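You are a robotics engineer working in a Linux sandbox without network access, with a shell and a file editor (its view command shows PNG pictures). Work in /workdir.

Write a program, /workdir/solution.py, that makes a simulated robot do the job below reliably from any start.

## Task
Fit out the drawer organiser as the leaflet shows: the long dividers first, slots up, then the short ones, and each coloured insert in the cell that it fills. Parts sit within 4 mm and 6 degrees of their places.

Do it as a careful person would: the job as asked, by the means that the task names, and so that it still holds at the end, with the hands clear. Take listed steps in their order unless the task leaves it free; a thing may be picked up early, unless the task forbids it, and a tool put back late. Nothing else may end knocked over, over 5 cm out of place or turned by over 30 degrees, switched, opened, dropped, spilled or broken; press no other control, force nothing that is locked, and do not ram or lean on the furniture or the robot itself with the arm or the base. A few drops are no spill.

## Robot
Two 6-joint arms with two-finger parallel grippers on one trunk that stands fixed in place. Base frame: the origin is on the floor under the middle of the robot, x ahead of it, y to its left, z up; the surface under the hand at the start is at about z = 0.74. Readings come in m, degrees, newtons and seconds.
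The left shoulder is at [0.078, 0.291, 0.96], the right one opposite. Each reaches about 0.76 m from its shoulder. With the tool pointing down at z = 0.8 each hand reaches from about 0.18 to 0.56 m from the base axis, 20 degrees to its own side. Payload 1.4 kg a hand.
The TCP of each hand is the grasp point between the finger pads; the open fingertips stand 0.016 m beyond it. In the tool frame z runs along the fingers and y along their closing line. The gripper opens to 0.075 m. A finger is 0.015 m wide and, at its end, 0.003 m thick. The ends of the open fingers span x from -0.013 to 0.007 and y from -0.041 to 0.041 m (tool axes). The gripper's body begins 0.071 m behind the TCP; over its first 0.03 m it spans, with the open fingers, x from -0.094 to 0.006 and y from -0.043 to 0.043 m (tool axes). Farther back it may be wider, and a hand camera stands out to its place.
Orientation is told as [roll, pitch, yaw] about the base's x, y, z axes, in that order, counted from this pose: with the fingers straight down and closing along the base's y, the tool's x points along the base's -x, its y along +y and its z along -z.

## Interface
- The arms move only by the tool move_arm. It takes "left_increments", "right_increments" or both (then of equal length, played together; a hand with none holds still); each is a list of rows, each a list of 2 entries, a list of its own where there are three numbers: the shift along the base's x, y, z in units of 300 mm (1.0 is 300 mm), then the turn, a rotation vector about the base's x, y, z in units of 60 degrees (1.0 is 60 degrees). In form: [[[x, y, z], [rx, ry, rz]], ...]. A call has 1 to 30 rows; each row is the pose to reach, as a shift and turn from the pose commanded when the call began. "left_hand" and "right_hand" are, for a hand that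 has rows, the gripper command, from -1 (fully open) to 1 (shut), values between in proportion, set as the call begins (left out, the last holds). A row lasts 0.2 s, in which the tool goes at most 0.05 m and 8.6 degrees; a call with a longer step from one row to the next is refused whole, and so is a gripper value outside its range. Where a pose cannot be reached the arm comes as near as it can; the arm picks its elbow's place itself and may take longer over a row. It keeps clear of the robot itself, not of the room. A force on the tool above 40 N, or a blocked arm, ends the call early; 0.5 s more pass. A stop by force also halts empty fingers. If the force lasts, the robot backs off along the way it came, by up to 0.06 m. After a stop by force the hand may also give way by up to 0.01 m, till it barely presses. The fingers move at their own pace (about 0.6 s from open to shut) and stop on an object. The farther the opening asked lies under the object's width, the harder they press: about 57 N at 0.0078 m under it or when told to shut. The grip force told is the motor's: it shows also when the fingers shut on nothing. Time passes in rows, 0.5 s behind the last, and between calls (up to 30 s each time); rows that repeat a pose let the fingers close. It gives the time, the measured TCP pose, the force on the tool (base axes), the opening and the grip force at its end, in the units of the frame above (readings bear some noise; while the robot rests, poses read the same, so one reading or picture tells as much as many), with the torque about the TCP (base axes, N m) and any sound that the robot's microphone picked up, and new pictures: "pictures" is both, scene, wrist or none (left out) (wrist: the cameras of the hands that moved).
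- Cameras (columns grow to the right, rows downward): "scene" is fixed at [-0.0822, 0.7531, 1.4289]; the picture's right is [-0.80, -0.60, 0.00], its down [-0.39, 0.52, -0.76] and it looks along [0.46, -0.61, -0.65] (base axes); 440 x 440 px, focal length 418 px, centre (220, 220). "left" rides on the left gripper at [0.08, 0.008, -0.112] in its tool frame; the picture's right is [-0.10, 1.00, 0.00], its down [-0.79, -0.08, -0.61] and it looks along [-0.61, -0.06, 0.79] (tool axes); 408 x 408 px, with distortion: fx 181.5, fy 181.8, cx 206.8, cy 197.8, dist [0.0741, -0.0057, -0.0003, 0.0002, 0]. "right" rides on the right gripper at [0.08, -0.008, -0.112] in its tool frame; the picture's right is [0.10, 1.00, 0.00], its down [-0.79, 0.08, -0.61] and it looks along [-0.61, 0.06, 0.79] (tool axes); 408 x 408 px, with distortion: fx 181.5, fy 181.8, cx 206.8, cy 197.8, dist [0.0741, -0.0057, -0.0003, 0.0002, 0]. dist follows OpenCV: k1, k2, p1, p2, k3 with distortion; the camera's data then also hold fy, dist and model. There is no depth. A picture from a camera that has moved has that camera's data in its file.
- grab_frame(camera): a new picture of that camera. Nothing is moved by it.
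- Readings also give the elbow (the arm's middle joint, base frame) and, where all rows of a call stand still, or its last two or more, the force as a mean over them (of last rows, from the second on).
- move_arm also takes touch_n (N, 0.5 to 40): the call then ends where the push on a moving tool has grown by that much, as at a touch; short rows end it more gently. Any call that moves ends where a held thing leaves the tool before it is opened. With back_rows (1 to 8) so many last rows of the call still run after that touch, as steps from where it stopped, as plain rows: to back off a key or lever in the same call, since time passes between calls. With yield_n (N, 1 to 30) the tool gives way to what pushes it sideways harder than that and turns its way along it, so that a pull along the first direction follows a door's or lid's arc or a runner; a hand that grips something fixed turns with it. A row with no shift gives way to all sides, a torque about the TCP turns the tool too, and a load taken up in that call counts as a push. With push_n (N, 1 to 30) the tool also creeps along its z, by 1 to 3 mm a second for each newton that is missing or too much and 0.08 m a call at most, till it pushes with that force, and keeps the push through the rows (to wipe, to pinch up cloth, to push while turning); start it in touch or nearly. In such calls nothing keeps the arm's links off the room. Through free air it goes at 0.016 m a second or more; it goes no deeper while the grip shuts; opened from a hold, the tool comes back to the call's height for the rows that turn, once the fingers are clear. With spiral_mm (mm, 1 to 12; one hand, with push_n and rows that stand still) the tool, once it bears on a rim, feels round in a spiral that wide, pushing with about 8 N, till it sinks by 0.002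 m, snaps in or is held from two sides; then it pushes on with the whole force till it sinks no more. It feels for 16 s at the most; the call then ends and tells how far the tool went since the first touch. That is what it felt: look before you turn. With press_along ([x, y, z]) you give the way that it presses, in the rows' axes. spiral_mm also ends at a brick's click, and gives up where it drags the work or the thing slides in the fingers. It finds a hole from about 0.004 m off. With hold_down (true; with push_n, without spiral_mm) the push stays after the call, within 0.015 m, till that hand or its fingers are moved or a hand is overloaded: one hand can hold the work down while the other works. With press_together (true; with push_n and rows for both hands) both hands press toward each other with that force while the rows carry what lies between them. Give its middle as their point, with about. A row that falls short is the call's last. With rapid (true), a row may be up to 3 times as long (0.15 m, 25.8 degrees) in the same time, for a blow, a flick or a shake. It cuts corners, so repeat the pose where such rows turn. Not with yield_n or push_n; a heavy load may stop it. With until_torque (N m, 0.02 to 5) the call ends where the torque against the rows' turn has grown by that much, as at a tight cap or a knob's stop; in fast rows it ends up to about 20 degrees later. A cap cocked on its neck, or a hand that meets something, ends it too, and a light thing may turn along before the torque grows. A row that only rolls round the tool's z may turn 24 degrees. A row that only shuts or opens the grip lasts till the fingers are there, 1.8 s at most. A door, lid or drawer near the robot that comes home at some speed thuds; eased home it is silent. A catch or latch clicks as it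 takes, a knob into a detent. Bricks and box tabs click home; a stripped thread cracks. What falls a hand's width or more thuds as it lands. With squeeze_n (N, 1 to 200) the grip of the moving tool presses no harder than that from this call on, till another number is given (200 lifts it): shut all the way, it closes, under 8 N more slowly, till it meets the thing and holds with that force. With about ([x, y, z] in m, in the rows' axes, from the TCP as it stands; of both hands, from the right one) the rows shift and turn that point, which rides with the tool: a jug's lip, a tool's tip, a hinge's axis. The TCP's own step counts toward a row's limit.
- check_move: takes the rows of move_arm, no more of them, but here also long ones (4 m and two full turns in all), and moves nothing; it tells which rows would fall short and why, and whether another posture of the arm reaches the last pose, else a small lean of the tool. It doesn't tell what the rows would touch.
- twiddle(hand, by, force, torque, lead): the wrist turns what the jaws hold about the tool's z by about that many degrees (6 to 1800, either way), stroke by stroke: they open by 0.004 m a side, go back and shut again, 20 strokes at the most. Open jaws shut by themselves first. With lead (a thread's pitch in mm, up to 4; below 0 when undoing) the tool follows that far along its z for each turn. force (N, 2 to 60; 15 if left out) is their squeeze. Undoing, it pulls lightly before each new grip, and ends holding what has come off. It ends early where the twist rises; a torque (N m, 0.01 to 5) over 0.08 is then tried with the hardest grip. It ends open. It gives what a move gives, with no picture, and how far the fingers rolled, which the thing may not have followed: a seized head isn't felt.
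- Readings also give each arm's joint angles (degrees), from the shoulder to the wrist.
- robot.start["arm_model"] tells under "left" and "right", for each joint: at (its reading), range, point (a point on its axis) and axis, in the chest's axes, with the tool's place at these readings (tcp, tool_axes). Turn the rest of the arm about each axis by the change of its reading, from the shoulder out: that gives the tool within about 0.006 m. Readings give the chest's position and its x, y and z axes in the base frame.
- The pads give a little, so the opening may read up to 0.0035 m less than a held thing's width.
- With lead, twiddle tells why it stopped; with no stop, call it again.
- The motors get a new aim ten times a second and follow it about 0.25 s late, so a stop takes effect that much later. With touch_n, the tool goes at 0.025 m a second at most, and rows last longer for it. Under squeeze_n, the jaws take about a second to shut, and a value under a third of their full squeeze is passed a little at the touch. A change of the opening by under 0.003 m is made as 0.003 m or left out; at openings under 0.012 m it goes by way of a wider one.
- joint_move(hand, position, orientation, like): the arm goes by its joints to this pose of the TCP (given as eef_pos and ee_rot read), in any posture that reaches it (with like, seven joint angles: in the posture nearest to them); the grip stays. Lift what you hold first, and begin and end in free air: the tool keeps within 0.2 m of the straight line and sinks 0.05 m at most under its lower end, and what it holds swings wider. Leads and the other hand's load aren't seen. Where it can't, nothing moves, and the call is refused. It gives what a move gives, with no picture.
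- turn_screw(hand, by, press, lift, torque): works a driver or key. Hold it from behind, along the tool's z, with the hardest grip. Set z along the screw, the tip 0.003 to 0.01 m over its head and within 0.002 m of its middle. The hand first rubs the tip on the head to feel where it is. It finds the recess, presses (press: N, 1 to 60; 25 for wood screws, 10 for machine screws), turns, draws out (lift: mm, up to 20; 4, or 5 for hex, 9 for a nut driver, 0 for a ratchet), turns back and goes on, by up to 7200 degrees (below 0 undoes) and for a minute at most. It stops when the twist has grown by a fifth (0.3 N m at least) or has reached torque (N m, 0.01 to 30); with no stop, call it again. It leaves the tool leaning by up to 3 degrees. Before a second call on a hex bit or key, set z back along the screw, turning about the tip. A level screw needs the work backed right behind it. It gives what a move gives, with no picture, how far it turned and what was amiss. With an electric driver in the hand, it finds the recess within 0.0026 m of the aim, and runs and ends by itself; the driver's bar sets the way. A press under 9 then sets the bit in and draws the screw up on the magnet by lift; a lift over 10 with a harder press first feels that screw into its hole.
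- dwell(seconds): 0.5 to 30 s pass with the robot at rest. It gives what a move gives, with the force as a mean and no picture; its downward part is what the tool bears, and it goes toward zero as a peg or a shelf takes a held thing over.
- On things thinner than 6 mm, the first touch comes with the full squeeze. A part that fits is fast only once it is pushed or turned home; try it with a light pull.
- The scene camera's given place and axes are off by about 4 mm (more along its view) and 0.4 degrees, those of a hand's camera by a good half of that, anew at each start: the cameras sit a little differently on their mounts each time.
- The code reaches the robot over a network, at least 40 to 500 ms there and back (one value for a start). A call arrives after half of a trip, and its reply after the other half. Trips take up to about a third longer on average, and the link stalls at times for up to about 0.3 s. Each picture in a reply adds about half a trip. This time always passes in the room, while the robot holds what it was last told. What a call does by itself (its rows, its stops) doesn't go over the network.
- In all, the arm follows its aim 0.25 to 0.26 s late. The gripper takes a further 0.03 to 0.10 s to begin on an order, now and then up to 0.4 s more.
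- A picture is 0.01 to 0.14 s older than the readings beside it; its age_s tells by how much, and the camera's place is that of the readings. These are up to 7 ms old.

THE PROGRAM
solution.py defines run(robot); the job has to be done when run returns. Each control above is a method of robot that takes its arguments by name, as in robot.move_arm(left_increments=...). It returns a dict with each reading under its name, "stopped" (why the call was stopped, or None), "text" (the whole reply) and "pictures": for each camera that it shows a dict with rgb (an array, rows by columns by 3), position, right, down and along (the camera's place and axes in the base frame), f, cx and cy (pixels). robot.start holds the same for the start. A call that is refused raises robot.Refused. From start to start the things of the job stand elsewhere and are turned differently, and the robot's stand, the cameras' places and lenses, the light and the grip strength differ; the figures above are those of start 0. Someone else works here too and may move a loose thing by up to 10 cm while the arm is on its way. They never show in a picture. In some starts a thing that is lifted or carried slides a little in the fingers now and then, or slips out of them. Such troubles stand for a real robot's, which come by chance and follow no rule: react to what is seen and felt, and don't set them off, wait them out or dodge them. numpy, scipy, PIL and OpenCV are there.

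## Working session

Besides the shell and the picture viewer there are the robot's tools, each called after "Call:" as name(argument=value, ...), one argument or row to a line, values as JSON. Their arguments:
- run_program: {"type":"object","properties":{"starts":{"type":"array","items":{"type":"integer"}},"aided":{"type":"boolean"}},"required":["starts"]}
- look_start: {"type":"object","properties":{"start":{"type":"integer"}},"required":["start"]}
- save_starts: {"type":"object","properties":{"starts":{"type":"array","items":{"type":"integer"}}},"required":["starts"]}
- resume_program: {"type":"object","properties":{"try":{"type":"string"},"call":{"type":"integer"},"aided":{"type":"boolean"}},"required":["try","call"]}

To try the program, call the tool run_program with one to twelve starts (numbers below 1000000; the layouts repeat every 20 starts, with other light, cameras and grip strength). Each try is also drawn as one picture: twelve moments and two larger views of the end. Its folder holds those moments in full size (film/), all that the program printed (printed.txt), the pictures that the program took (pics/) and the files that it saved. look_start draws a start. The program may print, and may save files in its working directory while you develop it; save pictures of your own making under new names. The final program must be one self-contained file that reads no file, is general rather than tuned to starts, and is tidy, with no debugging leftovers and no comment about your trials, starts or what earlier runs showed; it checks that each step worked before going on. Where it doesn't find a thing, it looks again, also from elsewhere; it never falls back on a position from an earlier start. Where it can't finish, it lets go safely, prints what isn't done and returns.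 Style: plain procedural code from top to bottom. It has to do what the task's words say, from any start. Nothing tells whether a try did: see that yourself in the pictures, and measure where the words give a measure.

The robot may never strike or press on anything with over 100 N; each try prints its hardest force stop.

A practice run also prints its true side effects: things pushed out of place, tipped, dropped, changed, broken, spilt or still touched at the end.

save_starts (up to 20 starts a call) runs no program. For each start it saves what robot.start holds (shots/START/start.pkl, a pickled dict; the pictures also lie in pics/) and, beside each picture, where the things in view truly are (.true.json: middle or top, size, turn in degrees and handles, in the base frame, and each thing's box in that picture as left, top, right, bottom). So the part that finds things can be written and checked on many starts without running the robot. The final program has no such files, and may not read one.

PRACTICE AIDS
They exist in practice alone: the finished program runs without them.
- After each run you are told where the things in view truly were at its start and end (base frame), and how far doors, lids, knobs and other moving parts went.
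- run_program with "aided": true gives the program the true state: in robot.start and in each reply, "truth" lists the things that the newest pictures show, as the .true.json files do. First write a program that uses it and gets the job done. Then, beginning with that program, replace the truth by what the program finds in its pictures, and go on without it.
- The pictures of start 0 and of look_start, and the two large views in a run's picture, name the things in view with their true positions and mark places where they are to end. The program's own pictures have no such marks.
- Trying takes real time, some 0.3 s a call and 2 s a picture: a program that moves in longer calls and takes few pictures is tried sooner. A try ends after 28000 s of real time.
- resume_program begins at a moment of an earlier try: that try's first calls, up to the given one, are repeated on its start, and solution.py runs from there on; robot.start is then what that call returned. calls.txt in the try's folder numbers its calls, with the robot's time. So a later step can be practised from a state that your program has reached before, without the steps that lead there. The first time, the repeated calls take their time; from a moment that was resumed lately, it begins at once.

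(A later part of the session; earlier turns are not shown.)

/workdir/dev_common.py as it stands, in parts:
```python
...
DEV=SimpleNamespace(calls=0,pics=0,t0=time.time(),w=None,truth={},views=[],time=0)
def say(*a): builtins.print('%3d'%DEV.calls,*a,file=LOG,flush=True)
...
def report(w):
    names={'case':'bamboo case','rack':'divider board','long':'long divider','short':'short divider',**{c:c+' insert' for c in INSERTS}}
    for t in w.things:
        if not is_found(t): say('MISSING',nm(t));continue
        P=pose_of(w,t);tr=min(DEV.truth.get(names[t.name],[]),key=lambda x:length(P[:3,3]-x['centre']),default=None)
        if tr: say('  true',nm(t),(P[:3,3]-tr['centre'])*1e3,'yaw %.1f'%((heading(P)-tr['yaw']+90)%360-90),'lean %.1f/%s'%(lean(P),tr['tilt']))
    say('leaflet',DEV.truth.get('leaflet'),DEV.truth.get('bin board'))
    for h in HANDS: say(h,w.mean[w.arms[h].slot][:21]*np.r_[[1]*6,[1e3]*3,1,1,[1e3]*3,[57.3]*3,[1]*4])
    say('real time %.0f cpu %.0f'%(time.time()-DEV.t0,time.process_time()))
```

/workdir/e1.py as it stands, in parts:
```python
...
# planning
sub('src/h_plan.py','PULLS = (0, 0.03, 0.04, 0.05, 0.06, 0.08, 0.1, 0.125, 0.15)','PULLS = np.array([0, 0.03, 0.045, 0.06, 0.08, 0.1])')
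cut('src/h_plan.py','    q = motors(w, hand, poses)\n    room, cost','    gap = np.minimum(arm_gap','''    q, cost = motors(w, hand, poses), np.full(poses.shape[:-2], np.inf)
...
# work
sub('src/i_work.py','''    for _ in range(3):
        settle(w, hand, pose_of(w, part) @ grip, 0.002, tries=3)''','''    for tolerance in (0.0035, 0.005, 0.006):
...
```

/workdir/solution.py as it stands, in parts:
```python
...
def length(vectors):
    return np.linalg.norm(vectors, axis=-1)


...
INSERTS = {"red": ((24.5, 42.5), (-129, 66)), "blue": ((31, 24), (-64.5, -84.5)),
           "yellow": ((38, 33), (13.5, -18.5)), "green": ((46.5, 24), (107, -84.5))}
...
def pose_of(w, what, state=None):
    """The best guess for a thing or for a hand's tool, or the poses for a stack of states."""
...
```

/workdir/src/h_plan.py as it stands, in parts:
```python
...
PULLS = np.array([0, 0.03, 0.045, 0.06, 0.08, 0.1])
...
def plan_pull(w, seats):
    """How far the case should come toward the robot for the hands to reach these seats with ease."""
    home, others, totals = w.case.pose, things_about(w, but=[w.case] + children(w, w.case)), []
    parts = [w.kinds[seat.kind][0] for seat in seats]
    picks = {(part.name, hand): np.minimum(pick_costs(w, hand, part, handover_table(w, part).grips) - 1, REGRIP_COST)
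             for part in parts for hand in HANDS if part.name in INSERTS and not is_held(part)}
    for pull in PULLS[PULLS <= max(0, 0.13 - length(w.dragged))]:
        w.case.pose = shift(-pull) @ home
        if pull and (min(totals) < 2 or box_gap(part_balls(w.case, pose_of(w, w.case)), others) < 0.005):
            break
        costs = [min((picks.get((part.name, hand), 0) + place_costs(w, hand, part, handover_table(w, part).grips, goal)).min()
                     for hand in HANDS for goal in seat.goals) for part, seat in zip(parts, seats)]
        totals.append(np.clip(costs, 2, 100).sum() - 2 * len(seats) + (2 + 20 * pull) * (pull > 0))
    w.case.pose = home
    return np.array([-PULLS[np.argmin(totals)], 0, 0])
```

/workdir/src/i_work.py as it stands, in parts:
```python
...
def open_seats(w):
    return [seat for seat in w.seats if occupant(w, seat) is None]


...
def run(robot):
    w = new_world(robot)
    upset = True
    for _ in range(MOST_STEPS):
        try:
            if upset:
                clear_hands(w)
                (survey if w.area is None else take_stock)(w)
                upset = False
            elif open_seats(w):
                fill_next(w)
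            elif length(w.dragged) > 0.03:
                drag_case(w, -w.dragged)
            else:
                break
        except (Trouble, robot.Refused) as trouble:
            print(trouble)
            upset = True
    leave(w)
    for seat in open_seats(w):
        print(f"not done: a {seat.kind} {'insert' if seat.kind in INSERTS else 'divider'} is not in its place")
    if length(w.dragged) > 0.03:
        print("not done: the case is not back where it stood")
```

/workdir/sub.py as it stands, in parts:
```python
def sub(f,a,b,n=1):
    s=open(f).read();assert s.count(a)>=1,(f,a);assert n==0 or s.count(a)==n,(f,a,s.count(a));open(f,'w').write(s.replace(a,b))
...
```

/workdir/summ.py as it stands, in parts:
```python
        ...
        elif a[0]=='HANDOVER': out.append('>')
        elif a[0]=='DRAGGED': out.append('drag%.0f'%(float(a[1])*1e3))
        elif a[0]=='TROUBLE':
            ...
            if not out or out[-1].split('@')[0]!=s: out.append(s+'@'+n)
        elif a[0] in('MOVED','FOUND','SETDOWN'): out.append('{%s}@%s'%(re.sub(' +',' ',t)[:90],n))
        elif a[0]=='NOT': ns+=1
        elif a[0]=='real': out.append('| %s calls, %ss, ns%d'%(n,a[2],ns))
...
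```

Call:
run_program(
  starts=[0,2,4,5,11,12,13,15,16,17,18,19],
  aided=true,
)

```text
start 0: the program ran to its end; ended at 759 s after 488 calls; force stops 0; side effects: none; picture: runs/026_start0/film.png
truly, at the start (base frame, m): bamboo case middle [0.383, 0.053, 0.769], turned -89.0 degrees; long divider middle [0.437, 0.495, 0.774], turned -9.0 degrees; long divider middle [0.429, 0.447, 0.774], turned 171.0 degrees; short divider middle [0.421, 0.4, 0.774], turned -9.0 degrees; short divider middle [0.413, 0.353, 0.774], turned -9.0 degrees; short divider middle [0.405, 0.305, 0.774], turned 171.0 degrees; red insert middle [0.388, -0.225, 0.783], turned -133.0 degrees; yellow insert middle [0.538, -0.366, 0.783], turned 140.0 degrees; green insert middle [0.381, -0.341, 0.783], turned 123.0 degrees; blue insert middle [0.565, -0.217, 0.78], turned 82.0 degrees; bin board middle [0.424, -0.25, 0.744], turned -92.0 degrees; divider board middle [0.421, 0.4, 0.752], turned -99.0 degrees; leaflet middle [0.722, 0.057, 0.873], turned -90.0 degrees
truly, at the end (base frame, m): bamboo case middle [0.383, 0.053, 0.769], turned -89.0 degrees; long divider middle [0.402, 0.053, 0.773], turned -89.0 degrees; long divider middle [0.327, 0.052, 0.773], turned -89.0 degrees; short divider middle [0.381, 0.153, 0.773], turned 1.0 degrees; short divider middle [0.383, 0.082, 0.773], turned 1.0 degrees; short divider middle [0.384, -0.004, 0.773], turned 1.0 degrees; red insert middle [0.446, 0.182, 0.782], turned -88.0 degrees; yellow insert middle [0.365, 0.039, 0.782], turned -89.0 degrees; green insert middle [0.3, -0.055, 0.782], turned -89.0 degrees; blue insert middle [0.298, 0.117, 0.782], turned -89.0 degrees; bin board middle [0.424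, -0.25, 0.744], turned -92.0 degrees; divider board middle [0.421, 0.399, 0.752], turned -99.0 degrees

start 2: the program ran to its end; ended at 948 s after 623 calls; force stops 0; side effects: none; picture: runs/026_start2/film.png
truly, at the start (base frame, m): bamboo case middle [0.572, -0.169, 0.769], turned 0.0 degrees; long divider middle [0.536, 0.314, 0.774], turned 3.0 degrees; long divider middle [0.539, 0.267, 0.774], turned -177.0 degrees; short divider middle [0.541, 0.219, 0.774], turned 3.0 degrees; short divider middle [0.544, 0.171, 0.774], turned 3.0 degrees; short divider middle [0.546, 0.123, 0.774], turned -177.0 degrees; red insert middle [0.545, -0.407, 0.783], turned 73.0 degrees; yellow insert middle [0.687, -0.519, 0.783], turned 128.0 degrees; green insert middle [0.451, -0.551, 0.783], turned -21.0 degrees; blue insert middle [0.675, -0.422, 0.783], turned 12.0 degrees; divider board middle [0.541, 0.219, 0.752], turned -87.0 degrees
truly, at the end (base frame, m): bamboo case middle [0.569, -0.168, 0.769], turned 0.0 degrees; long divider middle [0.568, -0.149, 0.773], turned 0.0 degrees; long divider middle [0.568, -0.225, 0.773], turned 0.0 degrees; short divider middle [0.469, -0.168, 0.773], turned 90.0 degrees; short divider middle [0.624, -0.169, 0.773], turned 90.0 degrees; short divider middle [0.539, -0.168, 0.773], turned 90.0 degrees; red insert middle [0.44, -0.102, 0.782], turned -180.0 degrees; yellow insert middle [0.581, -0.186, 0.782], turned -1.0 degrees; green insert middle [0.674, -0.253, 0.782], turned 0.0 degrees; blue insert middle [0.504, -0.254, 0.782], turned 0.0 degrees; divider board middle [0.541, 0.219, 0.752], turned -87.0 degrees; bin board middle [0.575, -0.498, 0.744], turned -94.0 degrees

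start 4: the program ran to its end; ended at 645 s after 452 calls; force stops 0; side effects: none; picture: runs/026_start4/film.png
truly, at the start (base frame, m): bamboo case middle [0.402, 0.073, 0.769], turned -5.0 degrees; long divider middle [0.401, 0.493, 0.774], turned 0.0 degrees; long divider middle [0.402, 0.445, 0.774], turned -180.0 degrees; short divider middle [0.402, 0.397, 0.774], turned 0.0 degrees; short divider middle [0.402, 0.349, 0.774], turned 0.0 degrees; short divider middle [0.402, 0.301, 0.774], turned -180.0 degrees; red insert middle [0.42, -0.359, 0.783], turned 2.0 degrees; yellow insert middle [0.506, -0.316, 0.783], turned 111.0 degrees; green insert middle [0.342, -0.371, 0.783], turned 104.0 degrees; blue insert middle [0.472, -0.157, 0.783], turned 159.0 degrees; bin board middle [0.402, -0.267, 0.744], turned -83.0 degrees; divider board middle [0.402, 0.397, 0.752], turned -90.0 degrees
truly, at the end (base frame, m): bamboo case middle [0.402, 0.073, 0.769], turned -5.0 degrees; long divider middle [0.397, 0.017, 0.773], turned -5.0 degrees; long divider middle [0.403, 0.092, 0.773], turned -5.0 degrees; short divider middle [0.458, 0.068, 0.773], turned 85.0 degrees; short divider middle [0.373, 0.075, 0.773], turned 85.0 degrees; short divider middle [0.302, 0.081, 0.773], turned 85.0 degrees; red insert middle [0.28, 0.148, 0.782], turned 175.0 degrees; yellow insert middle [0.414, 0.054, 0.782], turned 176.0 degrees; green insert middle [0.501, -0.019, 0.782], turned 175.0 degrees; blue insert middle [0.331, -0.005, 0.782], turned 175.0 degrees; bin board middle [0.402, -0.267, 0.744], turned -83.0 degrees; divider board middle [0.402, 0.396, 0.752], turned -90.0 degrees

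start 5: the program ran to its end; ended at 1054 s after 581 calls; force stops 0; side effects: none; picture: runs/026_start5/film.png
truly, at the start (base frame, m): bamboo case middle [0.428, -0.035, 0.769], turned 85.0 degrees; long divider middle [0.412, 0.406, 0.774], turned 7.0 degrees; long divider middle [0.417, 0.358, 0.774], turned -173.0 degrees; short divider middle [0.423, 0.31, 0.774], turned 7.0 degrees; short divider middle [0.428, 0.263, 0.774], turned 7.0 degrees; short divider middle [0.434, 0.215, 0.774], turned -173.0 degrees; red insert middle [0.475, -0.287, 0.783], turned 143.0 degrees; yellow insert middle [0.557, -0.427, 0.782], turned 135.0 degrees; green insert middle [0.29, -0.399, 0.782], turned 13.0 degrees; blue insert middle [0.453, -0.485, 0.781], turned 78.0 degrees; divider board middle [0.423, 0.31, 0.752], turned -83.0 degrees; bin board middle [0.425, -0.354, 0.744], turned -93.0 degrees
truly, at the end (base frame, m): bamboo case middle [0.424, -0.038, 0.769], turned 82.0 degrees; long divider middle [0.479, -0.046, 0.773], turned 82.0 degrees; long divider middle [0.405, -0.035, 0.773], turned 82.0 degrees; short divider middle [0.431, 0.018, 0.773], turned 172.0 degrees; short divider middle [0.419, -0.067, 0.773], turned 172.0 degrees; short divider middle [0.409, -0.137, 0.773], turned 172.0 degrees; red insert middle [0.34, -0.156, 0.782], turned -99.0 degrees; yellow insert middle [0.444, -0.027, 0.782], turned -99.0 degrees; green insert middle [0.523, 0.055, 0.782], turned 82.0 degrees; blue insert middle [0.497, -0.115, 0.782], turned 82.0 degrees; divider board middle [0.423, 0.311, 0.752], turned -83.0 degrees; bin board middle [0.425, -0.354, 0.744], turned -93.0 degrees; leaflet middle [0.725, -0.101, 0.873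], turned -98.0 degrees

start 11: the program ran to its end; ended at 606 s after 389 calls; force stops 0; side effects: none; picture: runs/026_start11/film.png
truly, at the start (base frame, m): bamboo case middle [0.404, -0.096, 0.769], turned -178.0 degrees; long divider middle [0.436, 0.331, 0.774], turned -2.0 degrees; long divider middle [0.434, 0.283, 0.774], turned 178.0 degrees; short divider middle [0.433, 0.235, 0.774], turned -2.0 degrees; short divider middle [0.432, 0.187, 0.774], turned -2.0 degrees; short divider middle [0.43, 0.139, 0.774], turned 178.0 degrees; red insert middle [0.304, -0.326, 0.783], turned -140.0 degrees; yellow insert middle [0.498, -0.529, 0.783], turned 62.0 degrees; green insert middle [0.317, -0.504, 0.783], turned 29.0 degrees; blue insert middle [0.51, -0.416, 0.783], turned 175.0 degrees; divider board middle [0.433, 0.235, 0.752], turned -92.0 degrees; bin board middle [0.406, -0.419, 0.744], turned -107.0 degrees
truly, at the end (base frame, m): bamboo case middle [0.404, -0.096, 0.769], turned -178.0 degrees; long divider middle [0.405, -0.116, 0.773], turned -178.0 degrees; long divider middle [0.402, -0.041, 0.773], turned -178.0 degrees; short divider middle [0.348, -0.099, 0.773], turned -88.0 degrees; short divider middle [0.434, -0.095, 0.773], turned -88.0 degrees; short divider middle [0.504, -0.092, 0.773], turned -88.0 degrees; red insert middle [0.536, -0.157, 0.782], turned -178.0 degrees; yellow insert middle [0.391, -0.078, 0.782], turned -177.0 degrees; green insert middle [0.294, -0.017, 0.782], turned 3.0 degrees; blue insert middle [0.466, -0.009, 0.782], turned -178.0 degrees; divider board middle [0.433, 0.236, 0.752], turned -92.0 degrees; bin board middle [0.406, -0.419, 0.744], turned -107.0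 degrees; leaflet middle [0.718, -0.09, 0.873], turned -90.0 degrees

start 12: the program ran to its end; ended at 864 s after 488 calls; force stops 0; side effects: none; picture: runs/026_start12/film.png
truly, at the start (base frame, m): bamboo case middle [0.504, -0.035, 0.769], turned -93.0 degrees; long divider middle [0.481, 0.384, 0.774], turned -1.0 degrees; long divider middle [0.48, 0.336, 0.774], turned 179.0 degrees; short divider middle [0.479, 0.288, 0.774], turned -1.0 degrees; short divider middle [0.478, 0.24, 0.774], turned -1.0 degrees; short divider middle [0.477, 0.192, 0.774], turned 179.0 degrees; red insert middle [0.403, -0.299, 0.783], turned -136.0 degrees; yellow insert middle [0.473, -0.479, 0.783], turned 3.0 degrees; green insert middle [0.339, -0.402, 0.783], turned 10.0 degrees; blue insert middle [0.585, -0.397, 0.78], turned -94.0 degrees; divider board middle [0.479, 0.288, 0.752], turned -91.0 degrees; bin board middle [0.442, -0.384, 0.744], turned -87.0 degrees
truly, at the end (base frame, m): bamboo case middle [0.475, -0.036, 0.769], turned -94.0 degrees; long divider middle [0.419, -0.032, 0.773], turned -94.0 degrees; long divider middle [0.494, -0.037, 0.773], turned -94.0 degrees; short divider middle [0.477, -0.007, 0.773], turned -4.0 degrees; short divider middle [0.482, 0.064, 0.773], turned -4.0 degrees; short divider middle [0.471, -0.092, 0.773], turned -4.0 degrees; red insert middle [0.551, 0.087, 0.782], turned -94.0 degrees; yellow insert middle [0.455, -0.049, 0.782], turned 86.0 degrees; green insert middle [0.382, -0.135, 0.782], turned 86.0 degrees; blue insert middle [0.395, 0.034, 0.782], turned -94.0 degrees; bin board middle [0.442, -0.384, 0.744], turned -87.0 degrees; divider board middle [0.479,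 0.286, 0.752], turned -91.0 degrees

start 13: the program ran to its end; ended at 695 s after 460 calls; force stops 0; side effects: none; picture: runs/026_start13/film.png
truly, at the start (base frame, m): bamboo case middle [0.478, -0.021, 0.769], turned -87.0 degrees; long divider middle [0.419, 0.41, 0.774], turned -2.0 degrees; long divider middle [0.418, 0.362, 0.774], turned 178.0 degrees; short divider middle [0.416, 0.314, 0.774], turned -2.0 degrees; short divider middle [0.415, 0.266, 0.774], turned -2.0 degrees; short divider middle [0.414, 0.218, 0.774], turned 178.0 degrees; red insert middle [0.296, -0.269, 0.781], turned 18.0 degrees; yellow insert middle [0.477, -0.391, 0.783], turned -58.0 degrees; green insert middle [0.342, -0.448, 0.783], turned 100.0 degrees; blue insert middle [0.453, -0.255, 0.783], turned 100.0 degrees; divider board middle [0.416, 0.314, 0.752], turned -92.0 degrees; bin board middle [0.428, -0.351, 0.744], turned -94.0 degrees; leaflet middle [0.725, -0.036, 0.873], turned -89.0 degrees
truly, at the end (base frame, m): bamboo case middle [0.478, -0.021, 0.769], turned -87.0 degrees; long divider middle [0.422, -0.024, 0.773], turned -87.0 degrees; long divider middle [0.497, -0.02, 0.773], turned -87.0 degrees; short divider middle [0.473, 0.079, 0.773], turned 3.0 degrees; short divider middle [0.476, 0.008, 0.773], turned 3.0 degrees; short divider middle [0.481, -0.077, 0.773], turned 3.0 degrees; red insert middle [0.535, 0.11, 0.782], turned 93.0 degrees; yellow insert middle [0.459, -0.034, 0.782], turned 93.0 degrees; green insert middle [0.4, -0.131, 0.782], turned -87.0 degrees; blue insert middle [0.391, 0.038, 0.782], turned -87.0 degrees; divider board middle [0.416, 0.314, 0.752], turned -92.0 degrees; bin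 board middle [0.428, -0.351, 0.744], turned -94.0 degrees

start 15: the program ran to its end; ended at 643 s after 444 calls; force stops 0; side effects: none; picture: runs/026_start15/film.png
truly, at the start (base frame, m): bamboo case middle [0.507, -0.033, 0.769], turned -82.0 degrees; long divider middle [0.532, 0.398, 0.774], turned 1.0 degrees; long divider middle [0.533, 0.35, 0.774], turned -179.0 degrees; short divider middle [0.534, 0.302, 0.774], turned 1.0 degrees; short divider middle [0.535, 0.254, 0.774], turned 1.0 degrees; short divider middle [0.536, 0.206, 0.774], turned -179.0 degrees; red insert middle [0.392, -0.291, 0.783], turned -126.0 degrees; yellow insert middle [0.621, -0.46, 0.781], turned -99.0 degrees; green insert middle [0.403, -0.44, 0.783], turned 7.0 degrees; blue insert middle [0.557, -0.285, 0.783], turned -30.0 degrees; bin board middle [0.499, -0.371, 0.744], turned -102.0 degrees; divider board middle [0.534, 0.302, 0.752], turned -89.0 degrees
truly, at the end (base frame, m): bamboo case middle [0.507, -0.033, 0.769], turned -82.0 degrees; long divider middle [0.526, -0.03, 0.773], turned -82.0 degrees; long divider middle [0.452, -0.041, 0.773], turned -82.0 degrees; short divider middle [0.493, 0.065, 0.773], turned 8.0 degrees; short divider middle [0.503, -0.005, 0.773], turned 8.0 degrees; short divider middle [0.515, -0.089, 0.773], turned 8.0 degrees; red insert middle [0.555, 0.104, 0.782], turned -82.0 degrees; yellow insert middle [0.49, -0.05, 0.782], turned -82.0 degrees; green insert middle [0.438, -0.152, 0.782], turned 98.0 degrees; blue insert middle [0.415, 0.019, 0.782], turned 98.0 degrees; bin board middle [0.499, -0.371, 0.744], turned -102.0 degrees; divider board middle [0.534, 0.301, 0.752],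 turned -89.0 degrees

start 16: the program ran to its end; ended at 705 s after 467 calls; force stops 0; side effects: none; picture: runs/026_start16/film.png
truly, at the start (base frame, m): bamboo case middle [0.451, -0.124, 0.769], turned -88.0 degrees; long divider middle [0.455, 0.302, 0.774], turned -2.0 degrees; long divider middle [0.454, 0.254, 0.774], turned 178.0 degrees; short divider middle [0.453, 0.206, 0.774], turned -2.0 degrees; short divider middle [0.451, 0.158, 0.774], turned -2.0 degrees; short divider middle [0.45, 0.11, 0.774], turned 178.0 degrees; red insert middle [0.467, -0.395, 0.783], turned -41.0 degrees; yellow insert middle [0.557, -0.565, 0.783], turned 138.0 degrees; green insert middle [0.442, -0.518, 0.783], turned -125.0 degrees; blue insert middle [0.589, -0.369, 0.783], turned 25.0 degrees; divider board middle [0.453, 0.206, 0.752], turned -92.0 degrees; bin board middle [0.469, -0.45, 0.744], turned -100.0 degrees
truly, at the end (base frame, m): bamboo case middle [0.451, -0.124, 0.769], turned -88.0 degrees; long divider middle [0.47, -0.124, 0.773], turned -88.0 degrees; long divider middle [0.395, -0.126, 0.773], turned -88.0 degrees; short divider middle [0.448, -0.025, 0.773], turned 2.0 degrees; short divider middle [0.45, -0.096, 0.773], turned 2.0 degrees; short divider middle [0.453, -0.181, 0.773], turned 2.0 degrees; red insert middle [0.512, 0.006, 0.782], turned -88.0 degrees; yellow insert middle [0.433, -0.139, 0.782], turned -89.0 degrees; green insert middle [0.37, -0.234, 0.782], turned 93.0 degrees; blue insert middle [0.364, -0.063, 0.782], turned 92.0 degrees; divider board middle [0.453, 0.206, 0.752], turned -92.0 degrees; bin board middle [0.469, -0.45, 0.744], turned -100.0 degrees

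start 17: the program ran to its end; ended at 1146 s after 552 calls; force stops 0; side effects: none; picture: runs/026_start17/film.png
truly, at the start (base frame, m): bamboo case middle [0.574, 0.077, 0.769], turned -91.0 degrees; long divider middle [0.504, 0.502, 0.774], turned 3.0 degrees; long divider middle [0.506, 0.454, 0.774], turned -177.0 degrees; short divider middle [0.508, 0.406, 0.774], turned 3.0 degrees; short divider middle [0.51, 0.358, 0.774], turned 3.0 degrees; short divider middle [0.513, 0.31, 0.774], turned -177.0 degrees; red insert middle [0.409, -0.159, 0.783], turned 113.0 degrees; yellow insert middle [0.632, -0.328, 0.783], turned -160.0 degrees; green insert middle [0.611, -0.174, 0.783], turned -157.0 degrees; blue insert middle [0.542, -0.334, 0.783], turned 100.0 degrees; divider board middle [0.508, 0.406, 0.752], turned -87.0 degrees; bin board middle [0.503, -0.245, 0.744], turned -80.0 degrees
truly, at the end (base frame, m): bamboo case middle [0.57, 0.082, 0.769], turned -91.0 degrees; long divider middle [0.589, 0.082, 0.773], turned -91.0 degrees; long divider middle [0.514, 0.083, 0.773], turned -91.0 degrees; short divider middle [0.57, 0.111, 0.773], turned -1.0 degrees; short divider middle [0.572, 0.182, 0.773], turned -1.0 degrees; short divider middle [0.569, 0.026, 0.773], turned -1.0 degrees; red insert middle [0.637, 0.211, 0.782], turned 89.0 degrees; yellow insert middle [0.551, 0.068, 0.782], turned -91.0 degrees; green insert middle [0.483, -0.023, 0.782], turned -91.0 degrees; blue insert middle [0.486, 0.148, 0.782], turned -91.0 degrees; bin board middle [0.503, -0.245, 0.744], turned -80.0 degrees; divider board middle [0.508, 0.407, 0.752], turned -87.0 degrees

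start 18: the program ran to its end; ended at 748 s after 488 calls; force stops 0; side effects: none; picture: runs/026_start18/film.png
truly, at the start (base frame, m): bamboo case middle [0.426, 0.031, 0.769], turned -90.0 degrees; long divider middle [0.428, 0.456, 0.774], turned -3.0 degrees; long divider middle [0.425, 0.408, 0.774], turned 177.0 degrees; short divider middle [0.422, 0.36, 0.774], turned -3.0 degrees; short divider middle [0.419, 0.312, 0.774], turned -3.0 degrees; short divider middle [0.416, 0.264, 0.774], turned 177.0 degrees; red insert middle [0.321, -0.243, 0.783], turned -93.0 degrees; yellow insert middle [0.474, -0.349, 0.783], turned -111.0 degrees; green insert middle [0.296, -0.431, 0.781], turned -107.0 degrees; blue insert middle [0.485, -0.222, 0.783], turned -31.0 degrees; bin board middle [0.377, -0.306, 0.744], turned -93.0 degrees; divider board middle [0.422, 0.36, 0.752], turned -93.0 degrees; leaflet middle [0.687, -0.011, 0.873], turned -82.0 degrees
truly, at the end (base frame, m): bamboo case middle [0.419, 0.036, 0.769], turned -89.0 degrees; long divider middle [0.363, 0.035, 0.773], turned -89.0 degrees; long divider middle [0.438, 0.036, 0.773], turned -89.0 degrees; short divider middle [0.417, 0.136, 0.773], turned 1.0 degrees; short divider middle [0.419, 0.065, 0.773], turned 1.0 degrees; short divider middle [0.42, -0.02, 0.773], turned 1.0 degrees; red insert middle [0.481, 0.167, 0.782], turned -89.0 degrees; yellow insert middle [0.401, 0.023, 0.782], turned -89.0 degrees; green insert middle [0.338, -0.073, 0.782], turned 90.0 degrees; blue insert middle [0.334, 0.099, 0.782], turned 91.0 degrees; bin board middle [0.377, -0.306, 0.744], turned -93.0 degrees; divider board middle [0.422, 0.36, 0.752], turned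 -93.0 degrees

start 19: the program ran to its end; ended at 803 s after 513 calls; force stops 0; side effects: none; picture: runs/026_start19/film.png
truly, at the start (base frame, m): bamboo case middle [0.498, -0.037, 0.769], turned 81.0 degrees; long divider middle [0.451, 0.401, 0.774], turned 6.0 degrees; long divider middle [0.456, 0.353, 0.774], turned -174.0 degrees; short divider middle [0.461, 0.306, 0.774], turned 6.0 degrees; short divider middle [0.466, 0.258, 0.774], turned 6.0 degrees; short divider middle [0.471, 0.21, 0.774], turned -174.0 degrees; red insert middle [0.454, -0.288, 0.783], turned 172.0 degrees; yellow insert middle [0.565, -0.428, 0.783], turned -160.0 degrees; green insert middle [0.402, -0.489, 0.782], turned -44.0 degrees; blue insert middle [0.549, -0.313, 0.783], turned -117.0 degrees; bin board middle [0.455, -0.369, 0.744], turned -94.0 degrees; divider board middle [0.461, 0.306, 0.752], turned -84.0 degrees
truly, at the end (base frame, m): bamboo case middle [0.496, -0.041, 0.769], turned 80.0 degrees; long divider middle [0.551, -0.05, 0.773], turned 80.0 degrees; long divider middle [0.477, -0.037, 0.773], turned 80.0 degrees; short divider middle [0.479, -0.139, 0.773], turned 170.0 degrees; short divider middle [0.491, -0.069, 0.773], turned 170.0 degrees; short divider middle [0.505, 0.014, 0.773], turned 170.0 degrees; red insert middle [0.409, -0.156, 0.782], turned -99.0 degrees; yellow insert middle [0.517, -0.031, 0.782], turned -100.0 degrees; green insert middle [0.598, 0.049, 0.782], turned 80.0 degrees; blue insert middle [0.569, -0.119, 0.782], turned -100.0 degrees; divider board middle [0.461, 0.306, 0.752], turned -84.0 degrees; bin board middle [0.455, -0.369, 0.744], turned -94.0 degrees
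```

```bash
cd /workdir && python3 summ.py 026 | sed 's/MOVED bamboo case[^}]*/mv/g'; ls runs/026_start0; cat runs/026_start0/printed.txt | head -5; cp -r src src_run026
```

```text
026_start0 [left was stopped: stopped in row 8 (left hand): held thing left tool;]@44 {FOUND long1 [417. 455. 774.] hd 171 lean 0 off 10 171.0 0}@70 > l1R l0L s2L s3L > > s4L rdL {SETDOWN blue}@361 beR ywR gnR | 488 calls, 1168s, ns0
026_start2 {mv}@52 {mv}@53 drag59 > l1R l0L > s2R(3/3@190) {mv}@267 drag85 > > s4R > s3R rdR beR(2/1@456) > ywL gnR {mv}@596 drag2 | 623 calls, 1481s, ns8
026_start4 l0L > l1R s4L s3L s2L(2/3@202) rdR beR ywR gnR | 452 calls, 1104s, ns11
026_start5 {mv}@38 {mv}@40 drag56 > l0R(2/1@83) l1L s4L > s3R(2/2@224) > > s2L(4/2@328) {mv}@398 {mv}@400 drag97 rdR beR ywR gnR {mv}@557 {mv}@559 {mv}@560 drag3 | 581 calls, 1518s, ns1
026_start11 l1L l0L s4R s3L s2L rdR beR ywR gnR | 389 calls, 967s, ns2
026_start12 {mv}@43 {mv}@44 drag30 l0L > l1R(2/2@120) s3L s2L > s4R(2/2@278) rdR {SETDOWN blue}@369 beR ywR gnR | 488 calls, 1317s, ns19
026_start13 l0L > l1R s2L s3L > s4R rdL beR ywR(2/1@340) gnR(3/2@391) | 460 calls, 1135s, ns2
026_start15 > l1R l0L s2L s3L > s4R rdR beR ywR(2/1@364) gnR | 444 calls, 1071s, ns0
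026_start16 > l1R l0L s2L(2/2@133) s3L > s4R rdR beR(3/1@323) ywR gnR | 467 calls, 1173s, ns5
026_start17 {mv}@40 {mv}@41 drag57 [left was stopped: stopped in row 7 (left hand): held thing left tool;]@59 {FOUND long1 [500. 458. 774.] hd -177 lean 1 off 4 -178.0 0}@76 l1L(2/1@88) l0L(5/3@132) s3L s2L > s4R rdL beR ywR gnR(3/2@466) {mv}@530 {mv}@531 drag6 | 552 calls, 1612s, ns24
026_start18 l0L l1L s2L s3L > s4R [left was stopped: out of reach]@273 {mv}@299 {mv}@302 drag57 beR ywR gnR rdR {mv}@460 {mv}@462 drag5 | 488 calls, 1183s, ns6
026_start19 {mv}@39 {mv}@40 drag42 > > l0L l1L(2/1@128) > s2R > s3R s4L rdR beR {mv}@398 {mv}@399 drag68 ywR gnR {mv}@490 {mv}@492 drag2 | 513 calls, 1240s, ns6
calls.txt
film
film.png
log.txt
pics
printed.txt
solution.py
views
world.pkl
```

View /workdir/runs/026_start5/film.png

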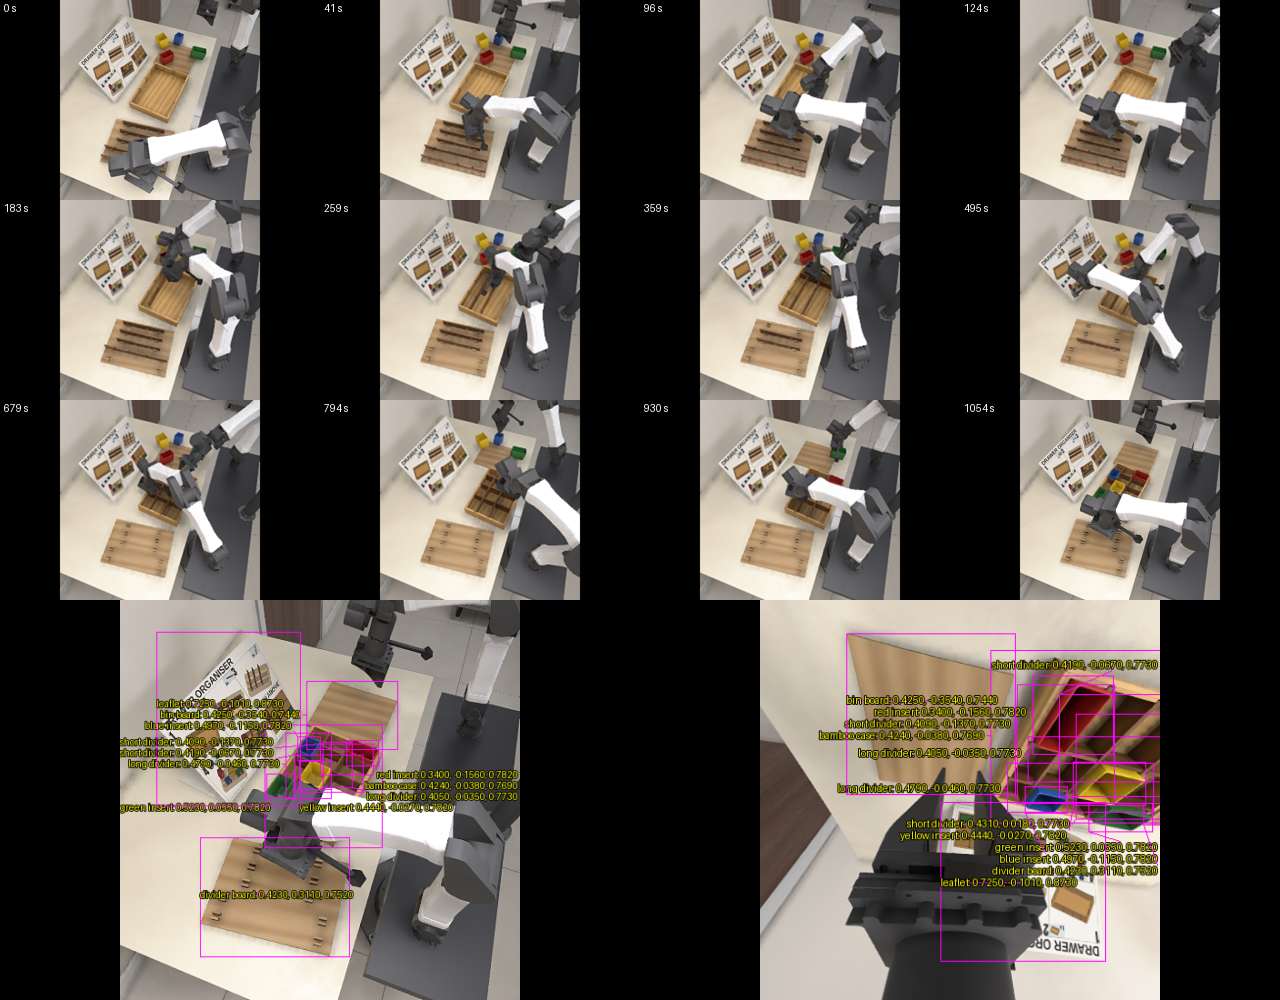

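```bash
cd /workdir
awk '$1>=262 && $1<=274' runs/026_start18/log.txt | grep -v learn | cut -c1-260; echo; awk '$1>=132 && $1<=215' runs/026_start17/log.txt | grep -E "feet|LOWER" | cut -c1-140 | head -64
```

```text
263 snap 97 left t=398 cam [29.3 -8.2 90.4]
272 snap 98 left t=406 cam [ 28.9 -10.4  86.6]
273   TEXT None left hand would fall short: row 4 (row 4: the arm would meet the other arm; short by 0.005 m and 1.0 degrees; no clear posture reaches the last pose from here; it does with the tool turned by [-1.0, -12.0, 9.0] degrees about the base axes)
273 TROUBLE the left arm was stopped: out of reach

132 LOWER long0 left -15,0,9/0:-31 [ 0. 19.]
135   feet seen r 3.5 -0.6 80.4 | 3.5 -1.7 77.6
136   feet move 0.7 -2.2 69.2 | 0.7 -2.8 66.1 F [9.2, -3.0, 1.4] lead [-0.4  0.8 -0.2 -0.2 -0.8 -0.4]
137   feet move -0.8 -4.6 62.1 | -0.9 -4.7 58.2 F [-7.6, 1.5, -0.5] lead [-0.4  0.8 -0.4 -0.7 -1.  -0.5]
139   feet seen l -0.7 -4.1 62.5 | -0.8 -2.7 56.8
139   feet seen r 0.3 -3.7 60.8 | 0.2 -1.5 58.0
140   feet move -0.4 -0.7 56.3 | -0.4 -1.2 54.9 F [-0.9, -0.6, 0.0] lead [-0.3  0.4 -0.1 -0.5 -0.9 -0.4]
141   feet move 0.3 2.2 53.1 | 0.3 0.2 54.6 F [8.3, -2.5, -0.5] lead [-0.2 -0.8  0.1 -0.4 -0.6 -0. ]
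143   feet seen l 1.8 2.8 52.0 | 1.8 0.4 54.1
143   feet seen r 1.6 2.8 52.0 | 1.6 0.5 54.0
144   feet move -0.2 0.3 74.5 | -0.2 -2.0 74.9 F [-12.3, 2.0, -5.4] lead [-0.1 -1.  -1.1  0.5 -0.6  0. ]
145   feet move -0.6 0.3 69.4 | -0.6 0.6 68.7 F [7.4, -2.0, -0.5] lead [ 0.3 -1.2  0.5 -0.6  0.3  0.4]
146   feet move 0.3 -0.4 63.3 | 0.3 -0.5 63.4 F [8.9, -2.3, -1.5] lead [ 0.2 -1.2  0.4 -0.6 -0.6  0.4]
148   feet seen l 1.1 -0.4 62.3 | 1.1 -0.4 62.9
148   feet seen r -0.0 0.4 62.4 | -0.0 0.5 63.0
150   feet move -1.1 -0.7 59.2 | -1.1 -0.9 58.0 F [7.7, -0.7, -0.8] lead [ 0.3 -1.3  0.6 -1.   0.3  0.4]
152   feet move 1.1 0.2 55.0 | 1.1 0.1 55.3 F [7.2, -0.7, -0.7] lead [ 0.2 -1.2  0.5 -0.7 -0.7  0.3]
154   feet seen l 2.7 -0.3 54.3 | 2.7 -0.6 55.2
154   feet seen r 2.6 -0.3 54.2 | 2.6 -0.5 55.2
156   feet move 1.6 -0.9 76.2 | 1.6 -1.4 76.7 F [5.4, -1.0, -2.9] lead [ 0.2 -1.2 -1.1  0.7 -0.6  0.4]
158   feet seen r 3.6 -0.6 77.5 | 3.6 -1.0 76.8
159   feet move -1.0 -1.0 70.3 | -1.0 -0.5 68.9 F [7.9, -2.6, -0.3] lead [-0.3 -1.4  0.5 -0.9 -0.8 -0.5]
160   feet move -1.9 0.0 63.4 | -2.0 1.0 62.7 F [0.3, 0.0, 2.0] lead [-0.2  0.6  0.7 -0.9 -0.8 -0.4]
162   feet seen l -3.6 -0.3 62.9 | -3.6 0.0 64.7
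162   feet seen r -4.2 -0.2 63.6 | -4.2 -0.3 63.3
163   feet move -2.0 -2.6 56.4 | -2.1 -2.0 54.4 F [-3.2, 1.6, -0.2] lead [ 0.3  0.7 -0.2 -0.6  0.2  0.3]
164   feet move 0.5 -0.5 52.3 | 0.5 -0.4 52.9 F [-3.1, 1.0, 0.3] lead [ 0.2  0.6 -0.2 -0.5 -0.6  0.2]
166   feet seen l 1.8 -0.5 52.0 | 1.8 -0.7 53.1
166   feet seen r 1.7 -0.5 52.0 | 1.7 -0.6 53.2
167   feet move 5.2 3.3 42.9 | 5.1 2.1 49.6 F [2.4, -0.5, 3.5] lead [ 0.2  1.   0.6 -0.4  0.1  0.3]
169   feet seen l 5.5 3.0 42.6 | 5.5 1.8 49.5
169   feet seen r 5.4 3.0 42.7 | 5.4 1.8 49.5
171   feet move 3.6 4.8 43.5 | 3.6 2.9 49.2 F [7.8, -3.3, -0.3] lead [-0.3 -1.3  1.2 -0.7  1.2 -0.2]
173   feet seen l 5.4 4.8 41.6 | 5.3 1.9 50.8
173   feet seen r 4.3 4.8 42.5 | 4.3 1.8 49.8
175   feet move 5.6 5.4 36.7 | 5.5 2.5 44.9 F [8.6, -3.5, -1.0] lead [-0.4 -1.   0.8 -0.2  1.6 -0.2]
177   feet seen l 9.0 5.1 30.4 | 8.4 1.5 51.0
177   feet seen r 7.9 5.1 31.2 | 7.4 1.5 50.0
178   feet move 4.8 3.2 75.9 | 4.3 1.1 93.5 F [1.5, -0.6, -3.4] lead [-0.1 -1.3 -1.3  0.7  0.3 -0.2]
179   feet move -0.3 -1.1 67.7 | -0.3 -1.0 67.0 F [-10.4, 4.1, -1.6] lead [ 0.3  0.6 -0.4 -0.1  0.2  0.3]
180   feet move 0.9 0.2 67.3 | 0.9 -0.0 67.3 F [-5.9, 2.7, 0.7] lead [ 0.2  0.7  0.3 -0.8  0.2  0.2]
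182   feet seen l 1.9 -0.5 66.9 | 1.8 0.1 67.7
182   feet seen r 2.4 -0.5 66.3 | 2.4 0.1 67.4
183   feet move -1.6 -2.6 56.7 | -1.6 -1.9 55.0 F [-12.1, 1.7, -1.3] lead [-0.3  0.6 -0.3 -0.6  0.1 -0.6]
184   feet move -1.1 1.5 55.5 | -1.1 1.8 55.9 F [-1.5, 0.6, 0.8] lead [-0.2  0.7  0.2 -0.7 -0.7 -0.3]
186   feet seen l 0.0 1.4 55.2 | 0.0 1.3 56.2
186   feet seen r -1.4 1.6 54.8 | -1.4 1.7 56.1
187   feet move -1.5 3.8 48.2 | -1.5 4.4 50.5 F [4.6, -1.6, 5.1] lead [-0.2  1.1  1.2 -1.7 -0.6 -0.4]
189   feet seen l 0.6 2.8 49.9 | 0.6 4.0 52.0
189   feet seen r -1.2 1.7 48.7 | -1.3 4.1 49.6
191   feet move 3.5 5.0 43.7 | 3.5 3.9 48.9 F [9.1, -3.8, 0.1] lead [-0.4 -1.   0.4 -0.1  1.  -0.4]
193   feet seen l 6.5 6.5 43.3 | 6.5 1.8 49.8
193   feet seen r 7.0 6.4 42.6 | 6.9 1.8 50.0
195   feet move 5.5 3.8 38.0 | 5.5 2.4 46.5 F [8.1, -4.2, 0.4] lead [-0.4 -0.9  0.7 -0.5  1.6 -0.5]
197   feet seen l 7.1 3.6 35.0 | 6.8 1.9 49.9
197   feet seen r 7.3 3.6 34.9 | 7.0 1.8 49.7
198   feet move 5.9 2.6 74.9 | 5.6 1.2 89.3 F [-0.7, 1.0, -3.2] lead [-0.2 -1.4 -1.2  0.8  0.3 -0.4]
200   feet seen r 6.0 2.7 74.6 | 5.7 1.3 89.1
201   feet move 1.5 1.9 70.8 | 1.5 0.4 72.5 F [4.5, -0.2, 1.3] lead [ 0.2  0.5  0.3 -0.4  0.5  0.5]
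202   feet move 0.6 -1.2 60.0 | 0.6 -1.1 60.2 F [6.4, -0.4, 1.1] lead [ 0.2  0.2 -0.1 -0.2  0.5  0.3]
204   feet seen l 0.8 -1.4 59.7 | 0.7 -1.3 59.8
204   feet seen r 1.5 -1.6 59.3 | 1.5 -0.2 60.1
205   feet move -1.5 -0.2 60.7 | -1.5 -0.7 59.4 F [-17.0, 4.7, -2.4] lead [-0.3  0.5 -0.6  0.2  0.2 -0.3]
206   feet move -1.0 -0.1 56.0 | -1.0 0.7 56.8 F [5.2, -1.5, 1.6] lead [-0.2  0.7  0.  -0.5 -0.6  0.3]
```

```bash
cd /workdir && cat > e2.py <<'E'
from sub import *
sub('src/h_plan.py','''    for pull in PULLS[PULLS <= max(0, 0.13 - length(w.dragged))]:''','''    for pull in PULLS[PULLS <= max(0, min(0.13 - length(w.dragged), pose_of(w, w.case)[0, 3] - w.area[0, 0] - 0.06))]:''')
sub('src/i_work.py','length(w.dragged) > 0.03','length(w.dragged) > 0.025',2)
sub('dev_common.py',"    say('leaflet',","""    T=DEV.truth;z=[round(t['centre'][2]*1e3) for k in('long divider','short divider') for t in T.get(k,[])],[round(t['centre'][2]*1e3) for k in INSERTS for t in T.get(k+' insert',[])]
    say('RESULT','OK' if z==([773]*5,[782]*4) and not open_seats(w) else 'CHECK %s open %d'%(z,len(open_seats(w))))
    say('leaflet',""")
sub('summ.py',"        elif a[0]=='NOT'","        elif a[0] in('RESULT','PRINT'): out.append(t)\n        elif a[0]=='NOT'")
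sub('summ.py',"        elif a[0] in('MOVED',","        elif a[0]=='MOVED' and dragging: pass\n        elif a[0]=='DRAG': dragging=True\n        elif a[0] in('MOVED',")
sub('summ.py',"out.append('drag%.0f'%(float(a[1])*1e3))","out.append('drag%.0f'%(float(a[1])*1e3));dragging=False")
sub('summ.py',"ns=0;","ns=0;dragging=False;")
E
python3 e2.py && python3 build.py dev_common.py dev_run.py && python3 -c "import ast;ast.parse(open('solution.py').read())"
```

```text
(no output)
```

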